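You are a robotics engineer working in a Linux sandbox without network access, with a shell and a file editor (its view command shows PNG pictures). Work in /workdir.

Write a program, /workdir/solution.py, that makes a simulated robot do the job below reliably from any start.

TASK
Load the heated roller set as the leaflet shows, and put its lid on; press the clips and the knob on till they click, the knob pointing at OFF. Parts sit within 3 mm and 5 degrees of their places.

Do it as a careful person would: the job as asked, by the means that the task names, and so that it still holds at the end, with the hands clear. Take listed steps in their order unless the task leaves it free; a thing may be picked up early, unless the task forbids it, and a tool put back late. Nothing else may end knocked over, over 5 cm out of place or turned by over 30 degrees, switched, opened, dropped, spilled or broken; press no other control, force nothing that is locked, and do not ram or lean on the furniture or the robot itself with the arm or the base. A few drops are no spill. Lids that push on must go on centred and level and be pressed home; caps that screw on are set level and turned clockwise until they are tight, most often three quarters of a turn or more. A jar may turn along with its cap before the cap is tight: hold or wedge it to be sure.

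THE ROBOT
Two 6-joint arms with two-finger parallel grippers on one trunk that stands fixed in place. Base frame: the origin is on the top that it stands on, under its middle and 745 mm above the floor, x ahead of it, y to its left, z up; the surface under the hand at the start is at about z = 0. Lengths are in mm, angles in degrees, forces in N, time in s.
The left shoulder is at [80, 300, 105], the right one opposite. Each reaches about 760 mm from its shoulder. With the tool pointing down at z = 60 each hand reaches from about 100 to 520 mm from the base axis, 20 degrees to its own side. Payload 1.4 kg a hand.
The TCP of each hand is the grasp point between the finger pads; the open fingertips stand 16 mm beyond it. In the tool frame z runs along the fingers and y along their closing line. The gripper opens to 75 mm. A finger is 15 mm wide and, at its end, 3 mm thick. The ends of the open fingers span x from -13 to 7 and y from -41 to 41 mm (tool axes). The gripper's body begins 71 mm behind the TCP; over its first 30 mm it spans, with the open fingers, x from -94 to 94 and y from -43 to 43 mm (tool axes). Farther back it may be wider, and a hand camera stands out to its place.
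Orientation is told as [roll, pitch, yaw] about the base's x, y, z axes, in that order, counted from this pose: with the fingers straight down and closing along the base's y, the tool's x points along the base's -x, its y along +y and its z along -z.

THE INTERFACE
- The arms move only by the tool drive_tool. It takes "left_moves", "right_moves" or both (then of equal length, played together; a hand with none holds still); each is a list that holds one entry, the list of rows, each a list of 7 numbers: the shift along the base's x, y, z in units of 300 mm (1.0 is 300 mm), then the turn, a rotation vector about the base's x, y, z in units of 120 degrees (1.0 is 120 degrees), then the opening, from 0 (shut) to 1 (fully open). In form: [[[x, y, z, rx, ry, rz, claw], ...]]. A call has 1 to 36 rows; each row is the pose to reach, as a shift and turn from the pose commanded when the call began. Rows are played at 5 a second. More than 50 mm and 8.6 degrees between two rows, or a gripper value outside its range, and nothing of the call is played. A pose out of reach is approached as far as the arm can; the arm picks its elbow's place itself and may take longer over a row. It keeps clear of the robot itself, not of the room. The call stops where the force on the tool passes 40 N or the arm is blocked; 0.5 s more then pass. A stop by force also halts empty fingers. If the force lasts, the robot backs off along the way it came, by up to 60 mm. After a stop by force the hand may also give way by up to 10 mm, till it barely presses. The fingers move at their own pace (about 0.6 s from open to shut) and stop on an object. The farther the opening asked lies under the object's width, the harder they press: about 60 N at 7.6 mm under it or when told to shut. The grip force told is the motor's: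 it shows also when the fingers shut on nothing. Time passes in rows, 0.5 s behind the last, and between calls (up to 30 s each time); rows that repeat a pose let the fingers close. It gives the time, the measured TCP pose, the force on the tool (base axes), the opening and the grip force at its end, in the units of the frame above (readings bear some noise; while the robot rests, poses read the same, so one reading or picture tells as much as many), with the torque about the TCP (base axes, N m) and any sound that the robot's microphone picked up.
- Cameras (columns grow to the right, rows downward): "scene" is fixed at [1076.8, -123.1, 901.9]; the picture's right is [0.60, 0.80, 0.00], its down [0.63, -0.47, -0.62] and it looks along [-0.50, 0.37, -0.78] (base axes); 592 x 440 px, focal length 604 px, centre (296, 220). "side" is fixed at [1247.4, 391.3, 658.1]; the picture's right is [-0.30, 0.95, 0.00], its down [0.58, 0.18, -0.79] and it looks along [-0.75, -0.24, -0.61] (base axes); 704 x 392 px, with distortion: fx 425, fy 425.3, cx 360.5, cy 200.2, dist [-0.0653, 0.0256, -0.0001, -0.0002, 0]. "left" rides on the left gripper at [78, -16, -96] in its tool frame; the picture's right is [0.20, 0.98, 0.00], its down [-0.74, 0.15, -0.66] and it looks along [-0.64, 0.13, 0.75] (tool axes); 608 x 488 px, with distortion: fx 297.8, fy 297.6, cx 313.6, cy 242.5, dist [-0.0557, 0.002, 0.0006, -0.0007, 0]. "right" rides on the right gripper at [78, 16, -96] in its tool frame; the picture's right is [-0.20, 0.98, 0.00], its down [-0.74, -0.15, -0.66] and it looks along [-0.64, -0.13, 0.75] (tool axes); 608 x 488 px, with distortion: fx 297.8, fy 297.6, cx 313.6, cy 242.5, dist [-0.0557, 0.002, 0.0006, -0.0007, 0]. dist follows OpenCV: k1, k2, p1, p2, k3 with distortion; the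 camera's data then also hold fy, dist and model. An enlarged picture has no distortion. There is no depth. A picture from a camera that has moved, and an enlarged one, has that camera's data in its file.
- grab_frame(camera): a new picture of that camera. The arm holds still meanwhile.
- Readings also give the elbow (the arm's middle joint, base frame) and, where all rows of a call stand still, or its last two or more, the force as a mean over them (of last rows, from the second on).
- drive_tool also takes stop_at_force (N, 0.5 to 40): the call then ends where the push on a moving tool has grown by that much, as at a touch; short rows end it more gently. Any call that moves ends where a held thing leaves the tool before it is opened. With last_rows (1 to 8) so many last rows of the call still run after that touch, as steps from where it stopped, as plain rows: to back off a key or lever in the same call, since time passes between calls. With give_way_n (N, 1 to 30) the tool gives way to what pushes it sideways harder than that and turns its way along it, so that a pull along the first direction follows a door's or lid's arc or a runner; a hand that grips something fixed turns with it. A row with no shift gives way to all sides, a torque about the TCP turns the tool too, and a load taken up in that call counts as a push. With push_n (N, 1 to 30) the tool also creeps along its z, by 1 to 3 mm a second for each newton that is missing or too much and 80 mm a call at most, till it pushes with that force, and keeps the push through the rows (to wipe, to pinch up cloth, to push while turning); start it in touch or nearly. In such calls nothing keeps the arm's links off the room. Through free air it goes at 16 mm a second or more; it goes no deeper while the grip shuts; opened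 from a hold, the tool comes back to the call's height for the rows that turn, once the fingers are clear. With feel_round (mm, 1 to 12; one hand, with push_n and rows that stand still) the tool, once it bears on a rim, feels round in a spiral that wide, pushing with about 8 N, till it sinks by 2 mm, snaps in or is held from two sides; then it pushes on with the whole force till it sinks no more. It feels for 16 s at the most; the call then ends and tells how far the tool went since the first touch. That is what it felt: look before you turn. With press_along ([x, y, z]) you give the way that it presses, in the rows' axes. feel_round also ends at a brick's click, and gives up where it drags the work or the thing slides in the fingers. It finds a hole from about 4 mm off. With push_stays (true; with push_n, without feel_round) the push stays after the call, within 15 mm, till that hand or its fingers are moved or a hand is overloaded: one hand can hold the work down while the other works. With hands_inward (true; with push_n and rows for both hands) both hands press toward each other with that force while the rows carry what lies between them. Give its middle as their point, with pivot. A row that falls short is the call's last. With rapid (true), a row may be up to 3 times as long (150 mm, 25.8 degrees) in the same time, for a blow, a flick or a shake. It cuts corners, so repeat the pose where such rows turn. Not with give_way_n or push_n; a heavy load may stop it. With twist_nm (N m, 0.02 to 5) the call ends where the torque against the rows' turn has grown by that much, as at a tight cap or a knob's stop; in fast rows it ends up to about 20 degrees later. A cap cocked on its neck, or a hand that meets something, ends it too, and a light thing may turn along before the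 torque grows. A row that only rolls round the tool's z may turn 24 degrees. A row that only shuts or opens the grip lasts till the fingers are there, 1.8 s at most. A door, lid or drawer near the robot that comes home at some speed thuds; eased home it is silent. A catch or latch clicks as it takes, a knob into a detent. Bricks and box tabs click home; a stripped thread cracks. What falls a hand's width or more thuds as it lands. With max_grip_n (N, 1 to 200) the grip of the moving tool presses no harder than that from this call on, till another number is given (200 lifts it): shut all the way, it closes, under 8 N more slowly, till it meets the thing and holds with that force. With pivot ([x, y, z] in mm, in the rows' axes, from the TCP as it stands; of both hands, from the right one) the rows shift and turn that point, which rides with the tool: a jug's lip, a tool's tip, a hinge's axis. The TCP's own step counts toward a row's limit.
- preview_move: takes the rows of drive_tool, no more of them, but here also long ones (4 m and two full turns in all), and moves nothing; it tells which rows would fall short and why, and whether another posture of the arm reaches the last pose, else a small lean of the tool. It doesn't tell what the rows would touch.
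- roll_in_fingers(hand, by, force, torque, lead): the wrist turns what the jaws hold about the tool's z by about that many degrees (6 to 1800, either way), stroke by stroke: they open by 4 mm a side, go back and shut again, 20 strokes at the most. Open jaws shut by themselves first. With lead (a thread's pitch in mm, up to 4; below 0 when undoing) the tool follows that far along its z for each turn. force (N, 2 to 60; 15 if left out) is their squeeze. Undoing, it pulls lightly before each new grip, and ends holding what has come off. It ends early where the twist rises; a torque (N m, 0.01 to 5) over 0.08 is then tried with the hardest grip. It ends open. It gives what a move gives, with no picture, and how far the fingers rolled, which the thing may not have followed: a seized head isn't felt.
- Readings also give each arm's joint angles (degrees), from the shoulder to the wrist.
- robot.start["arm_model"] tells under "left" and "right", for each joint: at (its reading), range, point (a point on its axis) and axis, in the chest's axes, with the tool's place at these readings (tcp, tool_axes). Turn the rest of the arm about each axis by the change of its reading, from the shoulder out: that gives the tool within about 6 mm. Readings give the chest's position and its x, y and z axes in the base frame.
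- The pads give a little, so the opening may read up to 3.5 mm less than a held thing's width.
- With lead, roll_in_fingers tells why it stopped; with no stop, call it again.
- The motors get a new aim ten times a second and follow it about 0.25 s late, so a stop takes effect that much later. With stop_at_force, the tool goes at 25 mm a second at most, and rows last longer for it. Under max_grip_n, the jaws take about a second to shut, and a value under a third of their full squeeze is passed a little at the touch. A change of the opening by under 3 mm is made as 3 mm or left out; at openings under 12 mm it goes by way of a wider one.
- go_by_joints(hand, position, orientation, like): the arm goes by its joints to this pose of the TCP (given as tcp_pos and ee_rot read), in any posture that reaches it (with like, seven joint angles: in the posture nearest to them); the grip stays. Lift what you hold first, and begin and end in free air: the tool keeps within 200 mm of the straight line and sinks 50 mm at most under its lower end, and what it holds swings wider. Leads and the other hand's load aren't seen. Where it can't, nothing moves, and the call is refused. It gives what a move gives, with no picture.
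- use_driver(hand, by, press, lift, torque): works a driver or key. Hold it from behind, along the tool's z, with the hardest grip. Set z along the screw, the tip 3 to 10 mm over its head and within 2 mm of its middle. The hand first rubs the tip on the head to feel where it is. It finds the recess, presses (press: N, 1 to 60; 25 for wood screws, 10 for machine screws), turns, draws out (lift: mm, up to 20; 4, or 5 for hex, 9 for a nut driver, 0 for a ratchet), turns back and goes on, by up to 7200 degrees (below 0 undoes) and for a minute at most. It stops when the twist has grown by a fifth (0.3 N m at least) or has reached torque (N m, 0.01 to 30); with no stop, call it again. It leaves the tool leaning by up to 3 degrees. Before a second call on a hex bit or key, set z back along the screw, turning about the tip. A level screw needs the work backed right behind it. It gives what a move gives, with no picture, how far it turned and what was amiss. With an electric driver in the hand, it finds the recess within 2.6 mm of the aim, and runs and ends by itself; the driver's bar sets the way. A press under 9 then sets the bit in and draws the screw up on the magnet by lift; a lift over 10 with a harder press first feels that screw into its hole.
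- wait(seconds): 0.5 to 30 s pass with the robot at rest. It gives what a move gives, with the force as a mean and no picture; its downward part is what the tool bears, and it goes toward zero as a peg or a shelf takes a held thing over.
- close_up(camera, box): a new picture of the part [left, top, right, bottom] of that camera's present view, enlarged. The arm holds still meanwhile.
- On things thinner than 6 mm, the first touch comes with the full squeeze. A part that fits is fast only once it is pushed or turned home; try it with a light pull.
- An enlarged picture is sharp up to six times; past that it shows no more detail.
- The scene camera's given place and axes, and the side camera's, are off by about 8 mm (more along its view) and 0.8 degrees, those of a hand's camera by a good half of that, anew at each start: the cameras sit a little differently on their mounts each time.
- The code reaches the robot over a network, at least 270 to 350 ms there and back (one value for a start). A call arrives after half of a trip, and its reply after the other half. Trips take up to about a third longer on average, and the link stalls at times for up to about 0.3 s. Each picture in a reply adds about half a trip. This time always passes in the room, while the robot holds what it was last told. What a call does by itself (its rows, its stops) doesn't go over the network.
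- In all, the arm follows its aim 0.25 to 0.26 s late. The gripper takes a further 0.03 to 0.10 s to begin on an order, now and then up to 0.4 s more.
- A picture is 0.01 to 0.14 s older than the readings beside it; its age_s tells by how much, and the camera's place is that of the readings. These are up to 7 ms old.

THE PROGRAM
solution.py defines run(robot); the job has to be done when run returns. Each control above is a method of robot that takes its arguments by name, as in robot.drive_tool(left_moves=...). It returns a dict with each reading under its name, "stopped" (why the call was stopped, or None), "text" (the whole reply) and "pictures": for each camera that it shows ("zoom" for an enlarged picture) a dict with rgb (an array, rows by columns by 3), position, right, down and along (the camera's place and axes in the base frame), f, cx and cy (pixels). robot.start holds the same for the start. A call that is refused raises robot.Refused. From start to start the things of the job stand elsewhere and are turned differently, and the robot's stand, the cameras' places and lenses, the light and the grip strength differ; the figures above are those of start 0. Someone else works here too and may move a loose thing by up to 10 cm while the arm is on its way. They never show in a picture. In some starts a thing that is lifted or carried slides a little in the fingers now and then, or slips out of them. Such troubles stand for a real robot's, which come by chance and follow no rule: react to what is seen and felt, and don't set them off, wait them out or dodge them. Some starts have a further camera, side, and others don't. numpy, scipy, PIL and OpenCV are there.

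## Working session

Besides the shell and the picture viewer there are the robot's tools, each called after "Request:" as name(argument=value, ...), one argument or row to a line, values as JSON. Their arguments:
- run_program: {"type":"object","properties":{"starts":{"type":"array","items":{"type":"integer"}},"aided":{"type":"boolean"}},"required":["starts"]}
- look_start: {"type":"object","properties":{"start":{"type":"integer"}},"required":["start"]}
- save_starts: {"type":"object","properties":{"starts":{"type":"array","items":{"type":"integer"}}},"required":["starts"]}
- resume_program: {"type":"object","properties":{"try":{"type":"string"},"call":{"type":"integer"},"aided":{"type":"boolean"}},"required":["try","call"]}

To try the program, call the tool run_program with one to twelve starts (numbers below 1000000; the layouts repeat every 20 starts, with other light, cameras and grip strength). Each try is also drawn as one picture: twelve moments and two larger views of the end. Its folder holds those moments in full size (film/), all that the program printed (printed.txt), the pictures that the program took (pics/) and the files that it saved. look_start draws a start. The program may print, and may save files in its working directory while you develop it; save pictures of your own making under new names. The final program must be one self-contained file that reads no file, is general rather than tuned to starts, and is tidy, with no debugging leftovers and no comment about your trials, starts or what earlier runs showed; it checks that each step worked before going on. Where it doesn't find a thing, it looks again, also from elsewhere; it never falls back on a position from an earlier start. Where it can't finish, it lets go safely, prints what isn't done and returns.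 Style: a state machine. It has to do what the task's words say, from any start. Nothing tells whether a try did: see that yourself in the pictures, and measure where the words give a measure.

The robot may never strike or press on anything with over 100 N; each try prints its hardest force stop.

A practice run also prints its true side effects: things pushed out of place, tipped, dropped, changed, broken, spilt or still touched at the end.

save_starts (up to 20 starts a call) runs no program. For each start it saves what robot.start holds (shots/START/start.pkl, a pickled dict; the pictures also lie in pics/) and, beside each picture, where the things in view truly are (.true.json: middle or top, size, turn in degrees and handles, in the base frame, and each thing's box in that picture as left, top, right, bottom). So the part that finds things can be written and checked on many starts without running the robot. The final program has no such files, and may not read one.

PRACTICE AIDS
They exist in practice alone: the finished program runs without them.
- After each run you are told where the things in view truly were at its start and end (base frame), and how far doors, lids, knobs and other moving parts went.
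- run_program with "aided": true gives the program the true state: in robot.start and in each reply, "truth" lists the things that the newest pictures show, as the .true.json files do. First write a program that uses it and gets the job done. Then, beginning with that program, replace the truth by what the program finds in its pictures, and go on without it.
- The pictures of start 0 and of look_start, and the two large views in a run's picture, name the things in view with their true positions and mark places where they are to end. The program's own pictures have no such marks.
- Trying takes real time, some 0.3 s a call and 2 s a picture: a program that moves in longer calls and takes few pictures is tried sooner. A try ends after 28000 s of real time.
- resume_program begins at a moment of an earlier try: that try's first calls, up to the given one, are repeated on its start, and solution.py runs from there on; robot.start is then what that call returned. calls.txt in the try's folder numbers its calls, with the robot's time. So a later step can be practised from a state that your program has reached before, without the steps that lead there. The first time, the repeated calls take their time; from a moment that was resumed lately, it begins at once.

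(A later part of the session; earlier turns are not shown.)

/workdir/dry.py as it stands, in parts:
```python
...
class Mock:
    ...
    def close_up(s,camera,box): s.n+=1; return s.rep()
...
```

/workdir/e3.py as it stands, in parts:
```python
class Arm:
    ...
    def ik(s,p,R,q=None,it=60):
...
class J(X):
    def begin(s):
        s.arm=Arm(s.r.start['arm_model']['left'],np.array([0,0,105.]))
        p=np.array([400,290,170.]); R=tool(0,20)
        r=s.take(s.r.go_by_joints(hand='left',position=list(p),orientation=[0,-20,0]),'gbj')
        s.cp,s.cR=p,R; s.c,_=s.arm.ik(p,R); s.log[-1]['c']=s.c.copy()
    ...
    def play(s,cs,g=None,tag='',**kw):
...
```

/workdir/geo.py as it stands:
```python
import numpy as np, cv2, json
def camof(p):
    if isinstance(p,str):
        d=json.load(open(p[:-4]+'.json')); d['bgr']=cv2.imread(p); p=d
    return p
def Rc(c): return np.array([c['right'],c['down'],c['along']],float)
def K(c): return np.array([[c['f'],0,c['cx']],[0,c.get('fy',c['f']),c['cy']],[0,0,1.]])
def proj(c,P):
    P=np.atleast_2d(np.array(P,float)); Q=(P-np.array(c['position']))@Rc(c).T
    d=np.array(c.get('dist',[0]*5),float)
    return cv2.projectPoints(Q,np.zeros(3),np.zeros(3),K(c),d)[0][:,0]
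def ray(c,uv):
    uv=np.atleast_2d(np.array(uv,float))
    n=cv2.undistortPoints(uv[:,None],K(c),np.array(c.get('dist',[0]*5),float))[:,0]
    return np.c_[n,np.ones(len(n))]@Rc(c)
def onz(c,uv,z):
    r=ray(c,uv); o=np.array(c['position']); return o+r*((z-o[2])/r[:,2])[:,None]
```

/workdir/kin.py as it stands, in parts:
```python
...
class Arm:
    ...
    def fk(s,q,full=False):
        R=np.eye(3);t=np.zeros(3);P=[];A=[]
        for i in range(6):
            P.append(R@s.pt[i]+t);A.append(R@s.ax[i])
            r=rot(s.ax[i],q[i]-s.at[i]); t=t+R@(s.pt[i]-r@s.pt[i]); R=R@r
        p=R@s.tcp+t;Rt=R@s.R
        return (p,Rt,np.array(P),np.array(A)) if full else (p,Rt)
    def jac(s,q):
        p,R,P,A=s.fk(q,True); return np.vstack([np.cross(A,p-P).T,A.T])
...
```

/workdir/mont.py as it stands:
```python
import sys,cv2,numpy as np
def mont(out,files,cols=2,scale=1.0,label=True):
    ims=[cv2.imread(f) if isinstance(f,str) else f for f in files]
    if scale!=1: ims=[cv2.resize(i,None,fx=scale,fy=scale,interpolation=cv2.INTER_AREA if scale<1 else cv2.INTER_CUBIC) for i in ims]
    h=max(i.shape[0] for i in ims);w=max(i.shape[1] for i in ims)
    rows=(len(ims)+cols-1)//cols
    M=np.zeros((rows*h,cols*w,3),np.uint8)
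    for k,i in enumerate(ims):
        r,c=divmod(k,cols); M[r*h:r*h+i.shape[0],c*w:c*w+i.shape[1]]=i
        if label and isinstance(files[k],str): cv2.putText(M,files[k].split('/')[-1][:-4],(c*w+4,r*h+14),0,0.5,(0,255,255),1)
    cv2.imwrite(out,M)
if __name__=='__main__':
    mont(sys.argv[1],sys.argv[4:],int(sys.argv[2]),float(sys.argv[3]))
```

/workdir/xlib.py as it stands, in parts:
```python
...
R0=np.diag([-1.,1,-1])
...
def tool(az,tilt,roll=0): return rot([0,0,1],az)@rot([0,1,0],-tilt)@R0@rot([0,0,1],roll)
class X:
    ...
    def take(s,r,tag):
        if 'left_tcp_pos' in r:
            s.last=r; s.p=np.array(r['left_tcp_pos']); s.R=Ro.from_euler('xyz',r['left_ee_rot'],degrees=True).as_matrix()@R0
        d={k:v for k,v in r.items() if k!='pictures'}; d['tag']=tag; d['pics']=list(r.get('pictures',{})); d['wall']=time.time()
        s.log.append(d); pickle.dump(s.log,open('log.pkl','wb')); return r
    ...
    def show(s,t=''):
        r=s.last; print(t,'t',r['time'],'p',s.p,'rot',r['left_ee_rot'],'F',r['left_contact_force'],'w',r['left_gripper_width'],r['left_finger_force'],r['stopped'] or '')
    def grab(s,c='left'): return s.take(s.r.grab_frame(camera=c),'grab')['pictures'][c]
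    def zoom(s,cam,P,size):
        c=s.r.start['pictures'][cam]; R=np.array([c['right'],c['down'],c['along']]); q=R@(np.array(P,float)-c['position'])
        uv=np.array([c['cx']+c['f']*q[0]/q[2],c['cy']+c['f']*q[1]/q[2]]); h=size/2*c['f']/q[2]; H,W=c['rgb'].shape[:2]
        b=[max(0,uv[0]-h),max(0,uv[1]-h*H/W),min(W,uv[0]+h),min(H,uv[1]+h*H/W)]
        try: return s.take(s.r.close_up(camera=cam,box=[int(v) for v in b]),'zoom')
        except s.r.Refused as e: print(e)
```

```bash
cd /workdir
cat > vis0.py <<'E'
import numpy as np, cv2
from scipy.spatial.transform import Rotation as Ro
from scipy.ndimage import map_coordinates
class View:
    def __init__(s,c):
        s.rgb=(c['rgb'] if 'rgb' in c else c['bgr'][:,:,::-1]).astype(np.float32)
        s.f=np.array([c['f'],c.get('fy',c['f'])]); s.c=np.array([c['cx'],c['cy']]); s.d=np.array(c.get('dist',[0]*5),float)
        s.R=Ro.from_matrix(np.array([c['right'],c['down'],c['along']]).T).as_matrix(); s.p=np.array(c['position'],float); s.R0=s.R.copy(); s.p0=s.p.copy()
        s.h,s.w=s.rgb.shape[:2]
    def px(s,P,R=None,p=None):
        Q=(P-(s.p if p is None else p))@(s.R if R is None else R); z=np.maximum(Q[:,2],1); x=Q[:,0]/z;y=Q[:,1]/z
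        r=np.minimum(x*x+y*y,3); k=1+s.d[0]*r+s.d[1]*r*r
        return np.c_[x*k+2*s.d[2]*x*y+s.d[3]*(r+2*x*x),y*k+s.d[2]*(r+2*y*y)+2*s.d[3]*x*y]*s.f+s.c-HALF
    def at(s,uv,img=None):
        img=s.rgb if img is None else img
        uv=uv.astype(np.float32); sh=uv.shape[:-1]; uv=uv.reshape(len(uv),-1,2)
        return cv2.remap(img,uv[...,0],uv[...,1],cv2.INTER_LINEAR,borderMode=cv2.BORDER_REPLICATE).reshape(sh+img.shape[2:])
HALF=0.5
def feats(c):
    r,g,b=c[...,0],c[...,1],c[...,2]; t=r+g+b+30
    return np.stack([3*(b-g)/t,2*(r-g)/t,2.4*(g-r)/t,np.log(t)*.7,-np.log(t)*.7],-1)
PUR,PINK,TEAL,BRIGHT,DARK,ANY=range(6)
def find(v,uv,n,kind,reach,floor=.07):
    "returns offset along n (outward) and strength"
    S=np.arange(-reach-3,reach+4); t=np.c_[-n[:,1],n[:,0]]
    prof=sum(v.at(uv[:,None]+S[None,:,None]*n[:,None]+k*t[:,None]) for k in(-1,0,1))/3
    F=feats(prof); D=F[:,:-2]-F[:,2:]
    D=np.concatenate([D,np.linalg.norm(D[...,:4],axis=-1,keepdims=True)],-1)
    D=D[np.arange(len(uv)),:,kind][:,2:-2]; s=S[3:-3]
    sc=D*(1-.5*(s/(reach+.5))**2); i=sc.argmax(1); a=np.arange(len(uv)); st=D[a,i]
    w=prof[a[:,None],i[:,None]+np.arange(7)]
    A=w[:,:2].mean(1);B=w[:,5:].mean(1); u=((w-B[:,None])*(A-B)[:,None]).sum(-1)/(((A-B)**2).sum(-1)[:,None]+1e-6)
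    off=s[i]+np.clip(np.clip(u[:,1:6],-.2,1.2).sum(1)-2.5,-1.5,1.5)
    return off,np.where(st>floor,st,0)
def circle(c,r,n,kind):
    a=np.linspace(0,2*np.pi,n,endpoint=False); o=np.c_[np.cos(a),np.sin(a),0*a]
    return np.array(c)+r*o,np.c_[-o[:,1],o[:,0],0*a],o,np.full(n,kind)
def sides(c,r,z0,z1,n,kind,eye):
    d=eye[:2]-np.array(c[:2]); L=np.linalg.norm(d); a=np.arctan2(d[1],d[0])+np.array([1,-1])*np.arccos(min(1,r/L))
    o=np.repeat(np.c_[np.cos(a),np.sin(a),[0,0]],n,0); P=o*r+[c[0],c[1],0]; P[:,2]=np.tile(np.linspace(z0,z1,n),2)
    return P,np.tile([0,0,1.],(2*n,1)),o,np.full(2*n,kind)
def line(a,b,out,n,kind):
    a=np.array(a,float);b=np.array(b,float)
    return np.linspace(a,b,n),np.tile((b-a)/np.linalg.norm(b-a),(n,1)),np.tile(np.array(out,float),(n,1)),np.full(n,kind)
def cat(L): return [np.concatenate(x) for x in zip(*L)]
def hidden(P,eye,cyl):
    "cyl rows x y r z0 z1"
    d=eye-P; o=P[:,None,:2]-cyl[None,:,:2]; a=(d[:,:2]**2).sum(1)[:,None]+1e-9; b=(o*d[:,None,:2]).sum(-1); c=(o**2).sum(-1)-cyl[:,2]**2
    disc=b*b-a*c; sq=np.sqrt(np.maximum(disc,0)); t0=(-b-sq)/a;t1=(-b+sq)/a
    dz=np.where(abs(d[:,2])<1e-6,1e-6,d[:,2])[:,None]; u0=(cyl[:,3]-P[:,2:])/dz;u1=(cyl[:,4]-P[:,2:])/dz
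    lo=np.maximum(np.maximum(t0,np.minimum(u0,u1)),2/np.linalg.norm(d,axis=1)[:,None]); hi=np.minimum(np.minimum(t1,np.maximum(u0,u1)),1)
    return (disc>0)&(hi>lo)
def normals(v,P,T,O):
    uv=v.px(P); t=v.px(P+.1*T)-uv; n=np.c_[-t[:,1],t[:,0]]; n/=np.linalg.norm(n,axis=1,keepdims=True)+1e-12
    return uv,n*np.sign((n*(v.px(P+.1*O)-uv)).sum(1))[:,None]
E
cat > ba.py <<'E'
from vis0 import *
from geo import camof
import glob,pickle,sys
from scipy.optimize import least_squares
np.set_printoptions(precision=2,suppress=True,linewidth=200)
G=dict(x0=-37.5,px=53,y0=0,py=53,zp=51.5,rr0=20,rr1=17,rr2=14,rp0=8,rp1=6.5,rp2=5,zt=96,ch=2,cx=-118,cy=72,cr=7.5,cz=53,dot=3)
RR=[16.5,13.5,10.5]
def model(g,eye):
    E=[];cyl=[];own=[]
    for j in range(3):
        for i in range(4):
            c=(g['x0']+i*g['px'],g['y0']+(j-1)*g['py']); r=g[f'rp{j}']; k=len(cyl)
            cyl.append([*c,r+.3,g['zp'],g['zt']])
            for e in (circle((*c,g['zp']),g[f'rr{j}'],28,j),sides(c,r,g['zp']+8,g['zt']-4,6,ANY,eye),circle((*c,g['zt']),r-g['ch'],10,ANY)):
                E.append(e); own+=[k if e[3][0]==ANY else -1]*len(e[0])
    for i in range(3):
        for j in range(4):
            c=(-205-66*i,-58+66*j); k=(j+i)%3; kk=len(cyl); cyl.append([*c,RR[k],9,71])
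            E.append(circle((*c,71),g['dot'],10,BRIGHT)); own+=[kk]*10
    E.append(circle((g['cx'],g['cy'],g['cz']),g['cr'],16,DARK)); own+=[-1]*16
    cyl.append([g['cx'],g['cy'],3.5,50,63])
    return cat(E),np.array(cyl),np.array(own)
GRIP=np.array([[0,488],[0,340],[30,330],[110,260],[215,172],[238,185],[205,405],[295,375],[365,380],[378,215],[400,200],[470,300],[555,400],[608,440],[608,488]])
def visible(v,g,hand):
    (P,T,O,K),cyl,own=model(g,v.p); H=hidden(P,v.p,cyl); H[np.arange(len(P))[own>=0],own[own>=0]]=False
    uv,n=normals(v,P,T,O); ok=~H.any(1)&(uv>4).all(1)&(uv<[v.w-5,v.h-5]).all(1)&((P-v.p)@v.R[:,2]>30)
    if hand:
        m=np.zeros((488,608),np.uint8); cv2.fillPoly(m,[GRIP],1); ok&=v.at(uv[:,None],m)[:,0]==0
    return P,uv,n,K,ok
def move(v,x): return Ro.from_rotvec(np.radians(x[3:])).as_matrix()@v.R,v.p+x[:3]
def coarse(v,g,hand,span):
    F=feats(cv2.GaussianBlur(v.rgb,(0,0),2))[...,:3]; F=np.clip((F-.18)/.15,0,1).astype(np.float32)
    P=[];K=[]
    (_,_,_,_),cyl,_=model(g,v.p)
    for j in range(3):
        for i in range(4):
            c=(g['x0']+i*g['px'],g['y0']+(j-1)*g['py'],g['zp']); P.append(circle(c,g[f'rr{j}']-4,10,0)[0]);K+=[j]*10
            P.append(circle(c,g[f'rr{j}']+4,10,0)[0]);K+=[j+3]*10
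    for i in range(3):
        for j in range(4):
            k=(i+j)%3;c=(-205-66*i,-58+66*j,71); P.append(circle(c,RR[k]-3,10,0)[0]);K+=[k]*10;P.append(circle(c,RR[k]+4,10,0)[0]);K+=[k+3]*10
    P=np.concatenate(P);K=np.array(K); ok=~hidden(P,v.p,cyl).any(1)&((P-v.p)@v.R[:,2]>30); P=P[ok];K=K[ok]
    if hand: cv2.fillPoly(F,[GRIP],(0,0,0))
    def sc(x):
        uv=v.px(P,*move(v,x)); ins=(uv>0).all(1)&(uv<[v.w,v.h]).all(1)
        f=v.at(uv[:,None],F)[np.arange(len(P)),0,K%3]; return (f*ins*np.where(K<3,1,-.7)).sum()-.5*((x/span)**2).sum()
    rng=np.random.default_rng(0); m=np.zeros(6);C=np.diag(span**2.)
    for it in range(9):
        X=rng.multivariate_normal(m,C,500 if it<2 else 150); s=np.array([sc(x) for x in X]); b=X[np.argsort(-s)[:20]]; m=b.mean(0);C=np.cov(b.T)*1.3+np.diag((span*.03)**2)
    v.R,v.p=move(v,m); return s.max()
def track(v,g,hand,reaches=(8,5,3,2,2)):
    for reach in reaches:
        P,uv,n,K,ok=visible(v,g,hand); P,uv,n,K=P[ok],uv[ok],n[ok],K[ok]
        if len(P)<20: return None
        off,st=find(v,uv,n,K,reach); k=(st>0)&((K!=ANY)|(reach<4)); P,n,t=P[k],n[k],(uv+off[:,None]*n)[k]
        if len(P)<20: return None
        f=lambda x:np.r_[((v.px(P,*move(v,x))-t)*n).sum(1),x/np.array([10,10,10,2,2,2])]
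        r=least_squares(f,np.zeros(6),loss='cauchy',f_scale=max(.5,reach/4),max_nfev=8); v.R,v.p=move(v,r.x)
    return len(P),np.median(abs(r.fun[:-6])),np.sqrt(np.diag(np.linalg.inv(r.jac.T@r.jac)))
def draw(v,g,hand,z=1):
    P,uv,n,K,ok=visible(v,g,hand); im=cv2.resize(v.rgb[:,:,::-1].astype(np.uint8),None,fx=z,fy=z)
    for u in uv[ok]: cv2.circle(im,tuple(np.round((u+.5)*z-.5).astype(int).tolist()),1,(0,255,255),-1)
    return im
def load(f,H):
    v=View(camof(f)); Rz=Ro.from_euler('z',-H[2],degrees=True).as_matrix(); v.p=Rz@(v.p-[H[0],H[1],0]);v.R=Rz@v.R; v.p0=v.p.copy();v.R0=v.R.copy(); return v
E
python3 - <<'E'
from ba import *
from mont import mont
V=[]
fs=sorted(glob.glob('runs/008_start15/pics/*left.png'))[-12:]+sorted(glob.glob('runs/008_start17/pics/*left.png'))[-12:]
for f in fs:
    v=load(f,(550,142,0)); s=coarse(v,G,1,np.array([6,6,6,3,3,3.])); r=track(v,G,1)
    print(f[-22:],round(s),r and r[:2],v.p-v.p0,Ro.from_matrix(v.R@v.R0.T).as_rotvec(degrees=True)); V.append(v)
pickle.dump(V,open('V.pkl','wb'))
mont('v/a.png',[draw(v,G,1)[:330] for v in V[:12:2]],2,1)
E
```

```text
rt15/pics/129_left.png 55 (349, np.float64(0.22338585766758715)) [3.64 0.45 3.75] [-2.25  2.23  1.95]
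rt15/pics/132_left.png 103 (430, np.float64(0.32693032392114685)) [-3.21  0.49  0.03] [-1.92  2.95  1.87]
rt15/pics/134_left.png 76 (354, np.float64(0.260030940319665)) [7.79 1.98 3.55] [-2.04  1.38  2.06]
rt15/pics/137_left.png 58 (428, np.float64(0.24574437895792645)) [ 2.34 -1.79  4.21] [-2.6   2.14  1.79]
rt15/pics/139_left.png 83 (510, np.float64(0.2806199377063382)) [-1.59 -1.33  3.27] [-3.24  2.55  1.18]
rt15/pics/141_left.png 75 (509, np.float64(0.25510209671519124)) [4.01 0.29 3.24] [-1.88  2.1   0.78]
rt15/pics/144_left.png 118 (405, np.float64(0.3070902346874065)) [ 3.71 -4.26  0.3 ] [-1.87  1.4   2.9 ]
rt15/pics/146_left.png 73 (241, np.float64(0.2985201776246309)) [-0.91 -1.6   0.41] [-0.91  2.89  1.67]
rt15/pics/148_left.png 127 (531, np.float64(0.45583178874711267)) [ 0.56 -5.41  0.76] [-2.57  1.71  1.75]
rt15/pics/150_left.png 131 (422, np.float64(0.423390027530532)) [-7.83 -2.43 -0.96] [-1.92  2.86  2.27]
rt15/pics/153_left.png 44 (301, np.float64(0.30536629885709465)) [2.44 2.92 2.14] [-2.61  2.23  0.04]
rt15/pics/155_left.png 56 (373, np.float64(0.34341014366130845)) [1.85 0.47 2.27] [-3.61  1.76  0.45]
rt17/pics/129_left.png 56 (375, np.float64(0.25153904312546704)) [ 0.91  1.58 -0.06] [0.65 0.35 1.27]
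rt17/pics/132_left.png 99 (446, np.float64(0.3260756263222325)) [-0.62 -0.51 -0.59] [0.55 0.52 1.14]
rt17/pics/134_left.png 72 (349, np.float64(0.31216081450744926)) [ 1.16  1.79 -3.29] [0.77 0.01 1.28]
rt17/pics/137_left.png 52 (414, np.float64(0.31099650670581336)) [ 0.19  0.28 -0.4 ] [0.48 0.46 1.21]
rt17/pics/139_left.png 84 (501, np.float64(0.3239593752519856)) [-0.13  0.69 -0.01] [-0.05  0.97  1.25]
rt17/pics/141_left.png 73 (501, np.float64(0.2452344667890961)) [ 1.72  0.42 -1.19] [0.51 0.32 0.99]
rt17/pics/144_left.png 114 (429, np.float64(0.3454738484511804)) [ 0.22 -0.97 -4.15] [ 0.92 -0.49  1.16]
rt17/pics/146_left.png 69 (280, np.float64(0.3716017059142639)) [ 0.74 -0.04 -2.97] [0.83 0.14 1.69]
rt17/pics/148_left.png 120 (518, np.float64(0.36690290378350754)) [ 0.03 -0.25 -2.98] [ 0.36 -0.02  1.32]
rt17/pics/151_left.png 130 (448, np.float64(0.40389988308628655)) [-2.99 -0.77 -1.89] [0.43 0.47 1.69]
rt17/pics/153_left.png 38 (288, np.float64(0.30775682626999545)) [ 1.84  2.17 -1.61] [-0.1   0.58  0.96]
rt17/pics/155_left.png 58 (353, np.float64(0.41892723105248786)) [ 2.47  2.2  -1.68] [-0.56  0.62  1.34]
```

View /workdir/v/a.png

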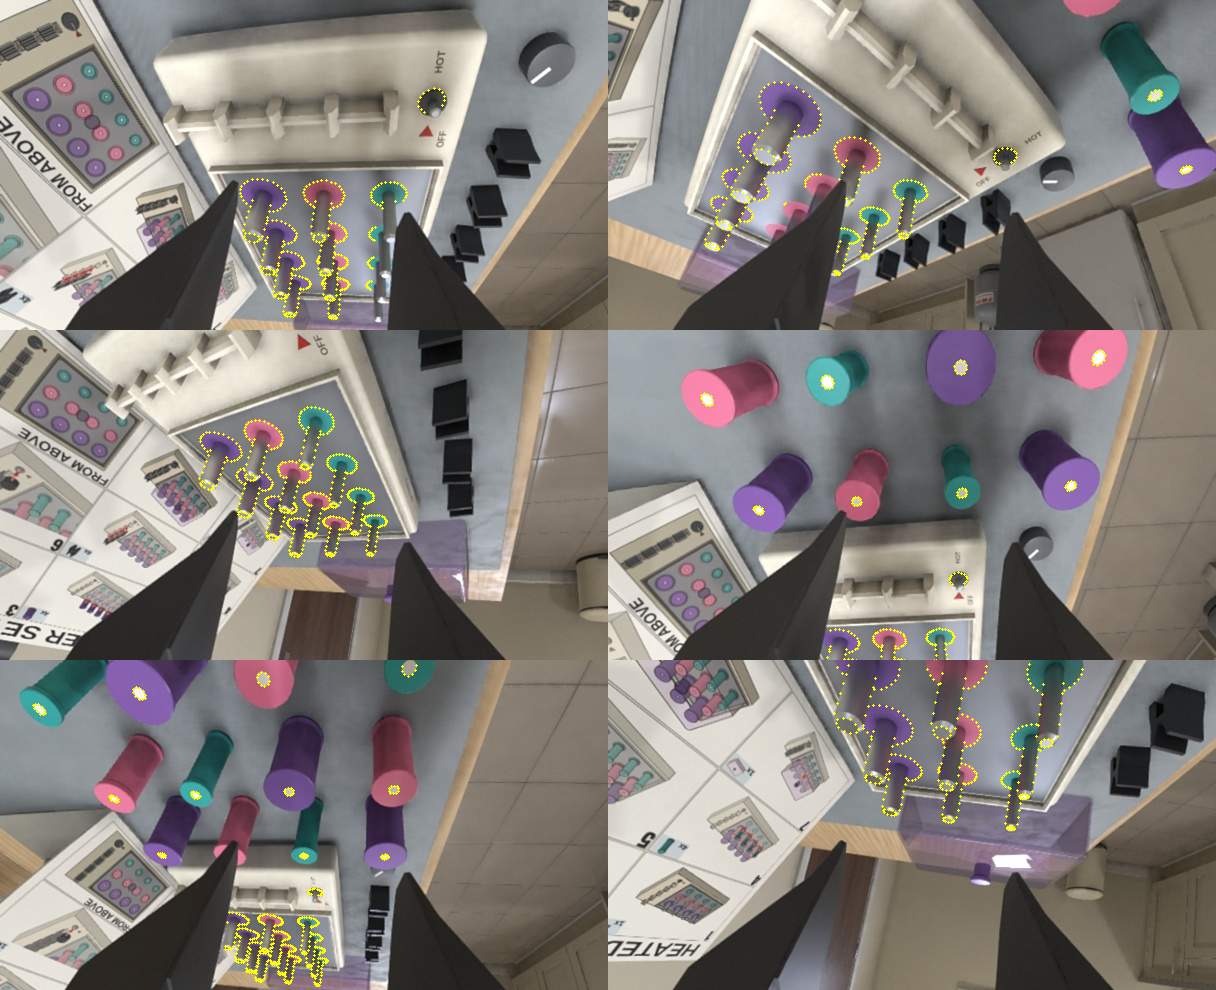

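```bash
cd /workdir; cat > ba2.py <<'E'
from ba import *
import vis0
V=pickle.load(open('V.pkl','rb')); V=[(v,1) for v in V]
for s,H in ((15,(550,142,0)),):
    for f in sorted(glob.glob(f'runs/004_start{s}/pics/*zoom.png')):
        v=load(f,H)
        if int(f[-12:-9]) in (4,6,11,14):
            coarse(v,G,0,np.array([8,8,8,.1,.1,.1])); r=track(v,G,0); print(f,r and r[:2]); V.append((v,0))
keys=[k for k in G if k!='zt']
for it in range(4):
    obs=[]
    for v,h in V:
        P,uv,n,K,ok=visible(v,G,h); off,st=find(v,uv[ok],n[ok],K[ok],2 if h else 4); ix=np.where(ok)[0][st>0]
        obs.append((ix,n[ix],(uv[ok]+off[:,None]*n[ok])[st>0]))
    # linearised BA
    ng=len(keys)+2; N=ng+6*len(V); Js=[];rs=[]
    for a,((v,h),(ix,n,t)) in enumerate(zip(V,obs)):
        def res(g,x): return ((v.px(model(g,v.p)[0][0][ix],*move(v,x))-t)*n).sum(1)
        r=res(G,np.zeros(6)); J=np.zeros((len(r),N))
        for i,k in enumerate(keys): J[:,i]=(res({**G,k:G[k]+.01},np.zeros(6))-r)/.01
        J[:,ng-2:ng]=n
        for i in range(6): J[:,ng+6*a+i]=(res(G,np.eye(6)[i]*.01)-r)/.01
        Js.append(J);rs.append(r)
    J=np.vstack(Js);r=np.concatenate(rs); x=np.zeros(N)
    for k in range(8):
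        w=1/(1+((r+J@x)/.5)**2); Hh=J.T@(J*w[:,None])+np.eye(N)*.01; Hh[ng-2,ng-2]+=1e8;Hh[ng-1,ng-1]+=1e8; x=-np.linalg.solve(Hh,J.T@(w*r))
    for i,k in enumerate(keys): G[k]+=x[i]
    for a,(v,h) in enumerate(V): v.R,v.p=move(v,x[ng+6*a:ng+6*a+6])
    print(np.median(abs(r+J@x)),{k:round(float(v),2) for k,v in G.items()})
pickle.dump((V,G),open('V2.pkl','wb'))
E
python3 ba2.py
```

```text
runs/004_start15/pics/004_zoom.png (249, np.float64(0.46199633788470096))
runs/004_start15/pics/006_zoom.png (542, np.float64(0.36615079284253427))
runs/004_start15/pics/011_zoom.png (306, np.float64(0.5932273196037521))
runs/004_start15/pics/014_zoom.png (453, np.float64(0.4151384076624099))
0.17161254246442853 {'x0': -39.44, 'px': 52.17, 'y0': -0.12, 'py': 52.21, 'zp': 51.15, 'rr0': 19.95, 'rr1': 17.07, 'rr2': 13.9, 'rp0': 7.99, 'rp1': 6.49, 'rp2': 5.04, 'zt': 96.0, 'ch': 2.04, 'cx': -117.88, 'cy': 72.18, 'cr': 8.32, 'cz': 51.75, 'dot': 3.02}
0.15142121427612343 {'x0': -39.91, 'px': 52.02, 'y0': -0.01, 'py': 52.04, 'zp': 51.24, 'rr0': 19.91, 'rr1': 17.03, 'rr2': 13.87, 'rp0': 7.97, 'rp1': 6.46, 'rp2': 5.01, 'zt': 96.0, 'ch': 2.04, 'cx': -117.84, 'cy': 72.12, 'cr': 8.33, 'cz': 51.37, 'dot': 3.02}
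0.15087593634657476 {'x0': -40.0, 'px': 51.98, 'y0': 0.01, 'py': 52.01, 'zp': 51.27, 'rr0': 19.9, 'rr1': 17.02, 'rr2': 13.86, 'rp0': 7.97, 'rp1': 6.46, 'rp2': 5.01, 'zt': 96.0, 'ch': 2.04, 'cx': -117.86, 'cy': 72.11, 'cr': 8.32, 'cz': 51.32, 'dot': 3.02}
0.1507722113559664 {'x0': -40.02, 'px': 51.97, 'y0': 0.01, 'py': 52.0, 'zp': 51.27, 'rr0': 19.89, 'rr1': 17.02, 'rr2': 13.86, 'rp0': 7.97, 'rp1': 6.46, 'rp2': 5.01, 'zt': 96.0, 'ch': 2.04, 'cx': -117.87, 'cy': 72.11, 'cr': 8.31, 'cz': 51.32, 'dot': 3.02}
```

```bash
cd /workdir
sed -i "s/^G=dict.*/G=dict(x0=-40,px=52,y0=0,py=52,zp=51.25,rr0=19.9,rr1=17,rr2=13.9,rp0=8,rp1=6.5,rp2=5,zt=96,ch=2,cx=-118,cy=72,cr=8.3,cz=51.4,dot=3)/" ba.py
cat > trk.py <<'E'
from ba import *
import json
out={}
for s in (15,16,17):
    Lg=pickle.load(open(f'runs/008_start{s}/log.pkl','rb')); fs=sorted(glob.glob(f'runs/008_start{s}/pics/*left.png'))[1:]
    st=[Lg[i-1] for i,l in enumerate(Lg) if l['tag']=='grab']; assert len(st)==len(fs); out[s]=[]
    for f,l in zip(fs,st):
        v=load(f,(550,142,0)); coarse(v,G,1,np.array([5,5,5,2.5,2.5,2.5])); r=track(v,G,1)
        out[s].append(dict(f=f,l=l,p=v.p+[550,142,0],R=v.R,p0=v.p0+[550,142,0],R0=v.R0,r=r,arm=Lg[0]['arm_model']['left']))
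pickle.dump(out,open('trk.pkl','wb'))
E
time python3 trk.py; python3 - <<'E'
from kin import *
np.set_printoptions(precision=2,suppress=True,linewidth=200)
T=pickle.load(open('trk.pkl','rb'))
for s in (15,):
  for d in T[s][:24]:
    l=d['l']; q=np.array(l['left_joint angles'])[[0,1,3,4,5,6]]
    dR=d['R']@d['R0'].T; tcp=np.array(l['left_tcp_pos']); tt=d['p']+dR@(tcp-d['p0'])
    print(d['r'] and (d['r'][0],round(float(d['r'][1]),2)),'dTCP',tt-tcp,'rot',Ro.from_matrix(dR).as_rotvec(degrees=True),'e',np.round(l['c']-q,1))
E
```

```text
(431, 0.11) dTCP [ 0.85  0.91 -2.48] rot [-2.63  2.65  1.01] e [ 0.2  1.2 -1.5 -1.1  0.4 -1. ]
(409, 0.1) dTCP [ 1.47  0.74 -3.24] rot [-2.54  2.64  0.89] e [ 0.2 -0.4  0.1 -0.1  0.1 -0.3]
(409, 0.12) dTCP [ 1.03  0.51 -3.54] rot [-2.54  2.64  0.85] e [ 0.2 -0.6 -0.2 -0.1  0.   0.2]
(404, 0.12) dTCP [ 0.89  1.01 -2.93] rot [-2.62  2.65  0.71] e [ 0.7  1.5 -1.6 -1.6  1.2  1. ]
(405, 0.12) dTCP [ 0.59  1.06 -3.13] rot [-2.61  2.67  0.7 ] e [ 0.5  1.5 -1.9 -1.4  1.1  0.9]
(414, 0.1) dTCP [ 0.88 -1.18 -4.29] rot [-2.42  2.66  0.82] e [-0.5 -2.   0.7  1.6 -1.2 -0.9]
(414, 0.13) dTCP [ 0.95 -1.42 -3.88] rot [-2.41  2.66  0.83] e [-0.5 -1.9  0.8  1.6 -1.  -0.8]
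(423, 0.12) dTCP [ 0.8  -0.98 -2.33] rot [-2.46  2.48  0.8 ] e [-0.6  1.1  1.3  1.2 -1.1 -1. ]
(405, 0.13) dTCP [ 0.84  1.12 -3.19] rot [-2.69  2.7   0.83] e [ 0.4  1.1 -1.3 -1.4  1.1 -0.8]
(405, 0.13) dTCP [-0.01 -2.21 -2.98] rot [-2.58  2.67  0.31] e [-0.5  1.4 -1.4 -1.5  1.3  1. ]
(415, 0.13) dTCP [ 0.57 -2.03 -3.78] rot [-2.61  2.64  0.48] e [-0.6 -2.   1.4  1.4  1.1  0.9]
(161, 0.14) dTCP [ 1.27  1.86 -5.18] rot [-2.16  2.77 -0.4 ] e [ 0.2  1.6 -1.8 -2.6 -0.6 -0.5]
(151, 0.13) dTCP [ 2.05  1.86 -6.51] rot [-2.15  2.8  -0.56] e [ 0.1 -0.1 -0.7 -0.2 -0.2 -0. ]
(154, 0.15) dTCP [ 2.44  3.05 -6.24] rot [-2.19  2.79 -0.48] e [-0.  -0.4 -1.1  0.6 -0.1 -0.1]
(119, 0.12) dTCP [ 2.17  3.15 -5.72] rot [-2.16  2.73 -0.73] e [ 0.5  1.2 -1.2 -1.4  1.   0.9]
(105, 0.15) dTCP [ 2.23  3.43 -5.7 ] rot [-2.17  2.74 -0.74] e [ 0.5  1.2 -0.5 -2.1  1.1  0.9]
(175, 0.15) dTCP [ 1.66  0.18 -7.17] rot [-2.16  2.81 -0.55] e [-0.5 -2.   0.6  1.8 -1.2 -0.8]
(164, 0.15) dTCP [ 1.65  0.18 -7.08] rot [-2.14  2.82 -0.55] e [-0.5 -1.9  0.8  1.8 -1.2 -0.8]
(150, 0.13) dTCP [ 2.52  3.87 -7.29] rot [-2.12  2.83 -0.23] e [ 0.5 -1.7 -1.   1.3 -1.4 -1. ]
(136, 0.18) dTCP [ 1.22 -0.15 -7.3 ] rot [-2.08  2.91 -0.68] e [-0.5 -1.7  1.1 -1.7 -1.1 -0.9]
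(136, 0.13) dTCP [ 2.55  3.96 -7.26] rot [-1.93  2.82 -0.41] e [ 0.6 -1.7  1.7 -2.1 -1.4  1. ]
(135, 0.16) dTCP [ 1.32 -0.17 -7.79] rot [-1.95  2.94 -0.77] e [-0.5 -1.8 -1.8 -1.3 -1.4  0.8]
(472, 0.25) dTCP [ 1.05 -1.36 -1.71] rot [-2.52  2.44  1.92] e [ 0.  -1.2  1.   1.4  0.6 -1. ]
(489, 0.27) dTCP [ 0.61 -1.55 -1.63] rot [-2.41  2.39  1.88] e [ 0.  -0.3 -0.2 -0.3 -0.  -0. ]
real	0m30.953s
user	0m30.231s
sys	0m0.484s
```

```bash
cd /workdir; cat > fitarm.py <<'E'
from kin import *
from scipy.optimize import least_squares
np.set_printoptions(precision=2,suppress=True,linewidth=200)
T=pickle.load(open('trk.pkl','rb'))
ix=[0,1,3,4,5,6]
def grav(A,q):
    p,R,P,Ax=A.fk(q,True)
    ms=[(1.2,(P[1]+P[2])/2,1),(1.0,(P[2]+P[3])/2,2),(.45,P[4],3),(.4,P[5],4),(.7,P[5]+R[:,2]*40,5)]
    return np.array([sum(m*9.81e-3*np.cross(c-P[j],[0,0,-1])@Ax[j] for m,c,k in ms if k>=j) for j in range(6)])
for s in T:
    D=[d for d in T[s] if d['r']]; A=Arm(D[0]['arm'],(0,0,105)); 
    for d in D:
        l=d['l']; d['pr']=np.array(l['left_tcp_pos']); d['Rr']=Ro.from_euler('xyz',l['left_ee_rot'],degrees=True).as_matrix()@R0
        d['q']=np.array(l['left_joint angles'])[ix]; d['g']=grav(A,d['q']); d['e']=l['c']-d['q']; d['J']=A.jac(d['q'])
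        d['mp']=d['Rr'].T@(d['p0']-d['pr']); d['mR']=d['Rr'].T@d['R0']
    mp=np.mean([d['mp'] for d in D],0); mR=Ro.from_matrix([d['mR'] for d in D]).mean().as_matrix(); print(s,'mount',mp,np.std([d['mp'] for d in D],0))
    def res(x,use):
        out=[]
        for d in D:
            dq=x[:6]+use[0]*x[6:12]*d['g']+use[1]*x[12:18]*np.tanh(d['e']/[.2,.5,.5,.5,.4,.3])
            p0,R0_=A.fk(d['q']); p,R=A.fk(d['q']+dq); p=p+d['pr']-p0; R=R@R0_.T@d['Rr']
            pc=p+R@(mp+x[18:21]); Rc=R@Ro.from_rotvec(np.radians(x[21:24])).as_matrix()@mR
            dR=d['R']@Rc.T; tt=d['p']+dR@(p-pc)
            out.append(np.r_[tt-p-use[2]*x[24:27],3*Ro.from_matrix(dR).as_rotvec(degrees=True)])
        return np.array(out)
    sig=np.r_[[2]*6,[.3]*6,[.3]*6,[4]*3,[.5]*3,[2]*3]
    for use in ((0,0,0),(0,1,0),(1,1,0),(1,1,1)):
        r=least_squares(lambda x:np.r_[res(x,use).ravel()/.5,x/sig],np.zeros(27),loss='soft_l1'); E=res(r.x,use)
        print(use,'rms',np.sqrt((E**2).mean(0))/[1,1,1,3,3,3],'max',abs(E).max(0)/[1,1,1,3,3,3]); 
        if use[0]: print('    off',r.x[:6],'comp',r.x[6:12],'back',r.x[12:18],'\n    mount',r.x[18:24],r.x[24:])
print(D[0]['g'],D[12]['g'],D[25]['g'])
E
python3 fitarm.py
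```

```text
15 mount [ 78.53 -16.11 -96.84] [1.04 0.67 0.85]
(0, 0, 0) rms [1.16 1.5  1.24 0.2  0.37 0.49] max [3.39 3.32 3.53 0.61 1.06 1.57]
(0, 1, 0) rms [0.97 0.87 0.83 0.21 0.35 0.41] max [3.07 2.71 2.29 0.75 1.01 1.39]
(1, 1, 0) rms [0.87 0.95 0.68 0.19 0.27 0.36] max [2.92 3.76 2.52 0.62 0.89 1.14]
    off [-0.84  0.02 -2.19  1.21 -1.69  1.65] comp [-0.    0.03  0.31  0.13 -3.04  0.  ] back [-0.18 -0.1  -0.01  0.11 -0.07  0.07] 
    mount [-4.25  0.88  2.64  0.96  0.41 -0.11] [0. 0. 0.]
(1, 1, 1) rms [0.84 0.7  0.59 0.17 0.25 0.38] max [2.84 2.58 2.68 0.56 0.89 1.21]
    off [-0.79 -0.53 -0.04  1.36 -2.09  1.77] comp [ 0.    0.04  0.02  0.32 -1.82 -0.  ] back [-0.19 -0.09 -0.01  0.11 -0.07  0.07] 
    mount [-3.36 -1.63  0.97  0.56  0.09 -0.02] [ 5.28  2.08 -1.86]
16 mount [ 78.22 -16.91 -96.8 ] [1.   0.72 0.88]
(0, 0, 0) rms [0.96 1.33 1.14 0.32 0.38 0.47] max [2.71 4.48 3.76 1.05 1.1  1.61]
(0, 1, 0) rms [0.65 1.04 0.92 0.21 0.33 0.38] max [2.3  4.56 2.66 0.72 0.94 1.44]
(1, 1, 0) rms [0.69 1.01 0.75 0.16 0.24 0.38] max [2.64 4.81 2.79 0.51 0.66 1.41]
    off [ 0.27 -2.01  3.65 -2.6   0.8   3.92] comp [-0.    0.08 -0.29  0.37 -0.5  -0.  ] back [-0.18 -0.06 -0.02  0.18 -0.07  0.06] 
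    mount [-6.74  1.22  5.99 -0.13 -0.86 -0.14] [0. 0. 0.]
(1, 1, 1) rms [0.66 0.49 0.58 0.12 0.2  0.35] max [2.19 2.32 2.54 0.4  0.67 1.32]
    off [ 0.27 -1.22  0.23 -2.58  1.19  3.86] comp [ 0.    0.05  0.1   0.12 -2.19 -0.  ] back [-0.18 -0.06 -0.03  0.17 -0.07  0.05] 
    mount [-7.65  2.82  7.83  0.21 -0.13 -0.18] [-6.78 -0.22 -0.17]
17 mount [ 77.56 -16.26 -96.24] [0.85 0.84 0.77]
(0, 0, 0) rms [1.1  1.24 0.87 0.17 0.35 0.44] max [3.95 2.91 2.62 0.54 0.99 1.41]
(0, 1, 0) rms [0.86 0.62 0.55 0.17 0.32 0.36] max [3.16 1.95 1.43 0.5  0.94 1.22]
(1, 1, 0) rms [0.82 0.58 0.42 0.15 0.22 0.32] max [3.24 1.94 1.08 0.46 0.75 1.04]
    off [ 0.1  -0.11 -1.06  0.39  0.59  1.02] comp [-0.    0.04  0.12  0.15 -2.41 -0.  ] back [-0.18 -0.06  0.01  0.13 -0.06  0.04] 
    mount [ 0.16  2.48  3.65 -0.06  0.36 -0.14] [0. 0. 0.]
(1, 1, 1) rms [0.83 0.6  0.4  0.15 0.22 0.32] max [3.39 2.18 1.06 0.45 0.72 1.05]
    off [ 0.11 -0.36 -0.46  0.46  0.52  1.04] comp [ 0.    0.05  0.05  0.17 -2.21 -0.  ] back [-0.18 -0.06  0.01  0.13 -0.06  0.04] 
    mount [ 0.15  2.17  3.02 -0.13  0.26 -0.14] [ 1.46  0.07 -0.72]
[0.   9.46 6.1  1.12 0.   0.  ] [ 0.   11.64  6.64  1.57 -0.   -0.  ] [0.   5.41 5.86 0.79 0.   0.  ]
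```

```bash
cd /workdir
python3 - <<'E'
from kin import *
np.set_printoptions(precision=2,suppress=True,linewidth=200)
ix=[0,1,3,4,5,6]
rows=[];F=[];Ms=[];JJ=[];EE=[]
for s in (15,16,17):
    Lg=pickle.load(open(f'runs/008_start{s}/log.pkl','rb')); A=Arm(Lg[0]['arm_model']['left'],(0,0,105))
    for l in Lg:
        if 'c' not in l: continue
        q=np.array(l['left_joint angles'])[ix]; J=A.jac(q); J[:3]/=1000; e=np.radians(l['c']-q)
        JJ.append(J);EE.append(e);F.append(np.r_[l['left_contact_force'],l['left_moment']])
F=np.array(F);EE=np.array(EE)
B=np.array([-np.linalg.inv(J.T)*e for J,e in zip(JJ,EE)])
k,*_=np.linalg.lstsq(B[:,:3].reshape(-1,6),F[:,:3].ravel(),rcond=None); print('kp from F',k,'res',(B[:,:3]@k-F[:,:3]).std(0),F.std(0))
k2,*_=np.linalg.lstsq(B[:,3:].reshape(-1,6),F[:,3:].ravel(),rcond=None); print('kp from M',k2,'res',(B[:,3:]@k2-F[:,3:]).std(0))
tau=np.array([J.T@f for J,f in zip(JJ,F)])
for j in range(6): print(j,np.linalg.lstsq(np.c_[-EE,np.ones(len(EE))],tau[:,j],rcond=None)[0])
E
```

```text
kp from F [40.48 44.11 31.68 -2.15  8.19  0.66] res [2.12 0.9  1.33] [7.74 3.46 3.62 0.08 0.12 0.11]
kp from M [-0.92  0.04 -0.19  2.5   3.42  3.74] res [0.04 0.05 0.04]
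0 [49.28  0.43 -0.36  1.66  1.32 -1.55 -0.04]
1 [-15.73   8.69  56.96   3.96  -1.01  -3.22   0.06]
2 [ -9.93 -36.55  87.46   9.52  -1.15 -11.37   0.1 ]
3 [-12.23 -38.37  54.25  11.92   0.23  -7.49   0.08]
4 [-21.37   1.29   0.87  -0.52   4.18  -1.1    0.  ]
5 [ 4.84  0.26  0.15 -0.11 -0.01  4.32 -0.02]
```

```bash
cd /workdir; cat > e5.py <<'E'
UP=np.array([.55,1.35,1.0,1.5,1.15,.9]); DN=np.array([.55,1.9,1.5,1.5,1.15,.9]); KP=np.array([80,80,80,10,10,10.])
class K(J):
    def jac(s,q):
        p,R,P,A=s.arm.fk(q,True); return np.vstack([np.cross(A,p-P).T,A.T])
    def line(s,p,R=None,step=25,F=None,hold=1,relax=True,**kw):
        q=s.q().astype(float); p0,Ra=s.arm.fk(q); R=Ra if R is None else R; p=np.array(p,float); rv=Ro.from_matrix(R@Ra.T).as_rotvec()
        n=int(max(1,np.ceil(np.linalg.norm(p-p0)/step),np.ceil(np.degrees(np.linalg.norm(rv))/5))); cs=[]; o=np.zeros(6)
        for k in range(1,n+1):
            q1,e=s.arm.ik(p0+(p-p0)*k/n,Ro.from_rotvec(rv*k/n).as_matrix()@Ra,q); assert e<1,(p,e)
            d=q1-q; o=np.where(d>.03,UP,np.where(d<-.03,-DN,o)); q=q1
            f=0 if F is None else np.degrees(s.jac(q)[:3].T@F/1000/KP)
            cs.append(q+o+f)
        cs+=[cs[-1]]*hold
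        if relax: cs.append(q+f+(UP-DN)/2)
        r=s.play(cs,**kw); print('   line',p,'got',s.p,'F',r['left_contact_force'],'rot',r['left_ee_rot'],'t',r['time']); return r
def tr(x,names=('roller lid','roller heater')):
    x.grab('side')
    print('   ',[(t['name'],t['centre'],t['yaw'],t['tilt']) for t in x.last_truth() if t['name'] in names])
K.last_truth=lambda s:s.log[-1].get('truth',[])
E
cat > e6.py <<'E'
def run(robot):
    x=K(robot); x.begin()
    x.line([470,190,170],tool(-15,10))  if 0 else None
    x.line([440,190,170],tool(-15,20))
    for g in (1,.66,.33,0):
        x.play([x.c],g=g); x.take(robot.close_up(camera='left',box=[100,100,520,436]),'z')
    x.line([450,280,200],tool(-73,25),g=1); x.zoom('side',x.p+[0,20,60],420)
    x.line([450,280,200],tool(17,25),g=1); x.zoom('side',x.p+[0,0,60],420)
    x.line([700,275,150],tool(-8,63),g=0); x.line([752,270,120]); x.grab()
    x.line([752,270,100],step=7); x.line([752,270,96],step=7,F=np.array([0,0,-5.])); x.zoom('side',[750,270,90],300)
    p=x.p.copy()
    x.line(p+[-20,0,0],step=4,F=np.array([0,0,-5.])); tr(x)
    x.zoom('side',[750,270,90],300)
    x.line(x.p+[0,0,50])
    x.line([500,142,150],tool(-15,30),g=.5); x.line([509,142,115]); x.grab(); x.line([509,142,88],step=10); x.grab()
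    x.play([x.c],g=0); x.show('grip')
    for f in (5,10,15):
        x.line(x.p+[-8,0,0],step=4,F=np.array([-f,0,0.])); tr(x)
        if x.p[0]<492: break
    x.line(x.p,g=.5); x.line(x.p+[0,0,60]); x.line([440,90,120],tool(-28,15),g=0); x.line([462,90,75],step=10)
    for f in (5,10,20,30):
        x.line(x.p,F=np.array([0,0,-f*1.]),hold=3); print(x.c-x.q())
    x.line(x.p); x.line(x.p+[0,0,60])
E
cat xlib.py e3.py e5.py e6.py > solution.py; python3 dry.py | tail -3
```

```text
   line [440. 190. 170.] got [440.5 189.9 173.1] F [-0.6, 0.1, 0.7] rot [np.float64(-0.011668750163037974), np.float64(-20.52560965941286), np.float64(-14.995888623383472)] t 2.2
Traceback (most recent call last):
  File "/workdir/dry.py", line 22, in <module>
    os.makedirs('/tmp/dry',exist_ok=True); os.chdir('/tmp/dry'); m=Mock(); runpy.run_path('/workdir/solution.py')['run'](m); print('dry ok t',m.t,'pics',m.n)
                                                                           ~~~~~~~~~~~~~~~~~~~~~~~~~~~~~~~~~~~~~~~~~~~~~^^^
  File "/workdir/solution.py", line 109, in run
    x.line([450,280,200],tool(-73,25),g=1); x.zoom('side',x.p+[0,20,60],420)
    ~~~~~~^^^^^^^^^^^^^^^^^^^^^^^^^^^^^^^^
  File "/workdir/solution.py", line 92, in line
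    q1,e=s.arm.ik(p0+(p-p0)*k/n,Ro.from_rotvec(rv*k/n).as_matrix()@Ra,q); assert e<1,(p,e)
                                                                                 ^^^
AssertionError: (array([450., 280., 200.]), np.float64(7.22401730944334))
```

```bash
cd /workdir; python3 - <<'E'
s=open('e6.py').read()
s=s.replace("[450,280,200],tool(-73,25)","[380,280,170],tool(-73,25)").replace("[450,280,200],tool(17,25)","[380,280,170],tool(17,25)")
a=s.index("    x.line([500,142,150]"); b=s.index("    x.line(x.p,g=.5); x.line(x.p+[0,0,60]); x.line([440,90,120]")
pull=s[a:b]; press=s[b:].replace("    x.line(x.p,g=.5); x.line(x.p+[0,0,60]); ","    x.line([560,200,170],tool(-15,45)); ").replace('[440,90,120],tool(-28,15)','[455,120,130],tool(-24,18)').replace('[462,90,75]','[458,120,74]')
s=s[:a]+press+pull+"    x.line(x.p,g=.5); x.line(x.p+[0,0,60])\n"
open('e6.py','w').write(s)
E
cat xlib.py e3.py e5.py e6.py > solution.py; python3 dry.py | tail -1
```

```text
dry ok t 59.19999999999999 pics 13
```

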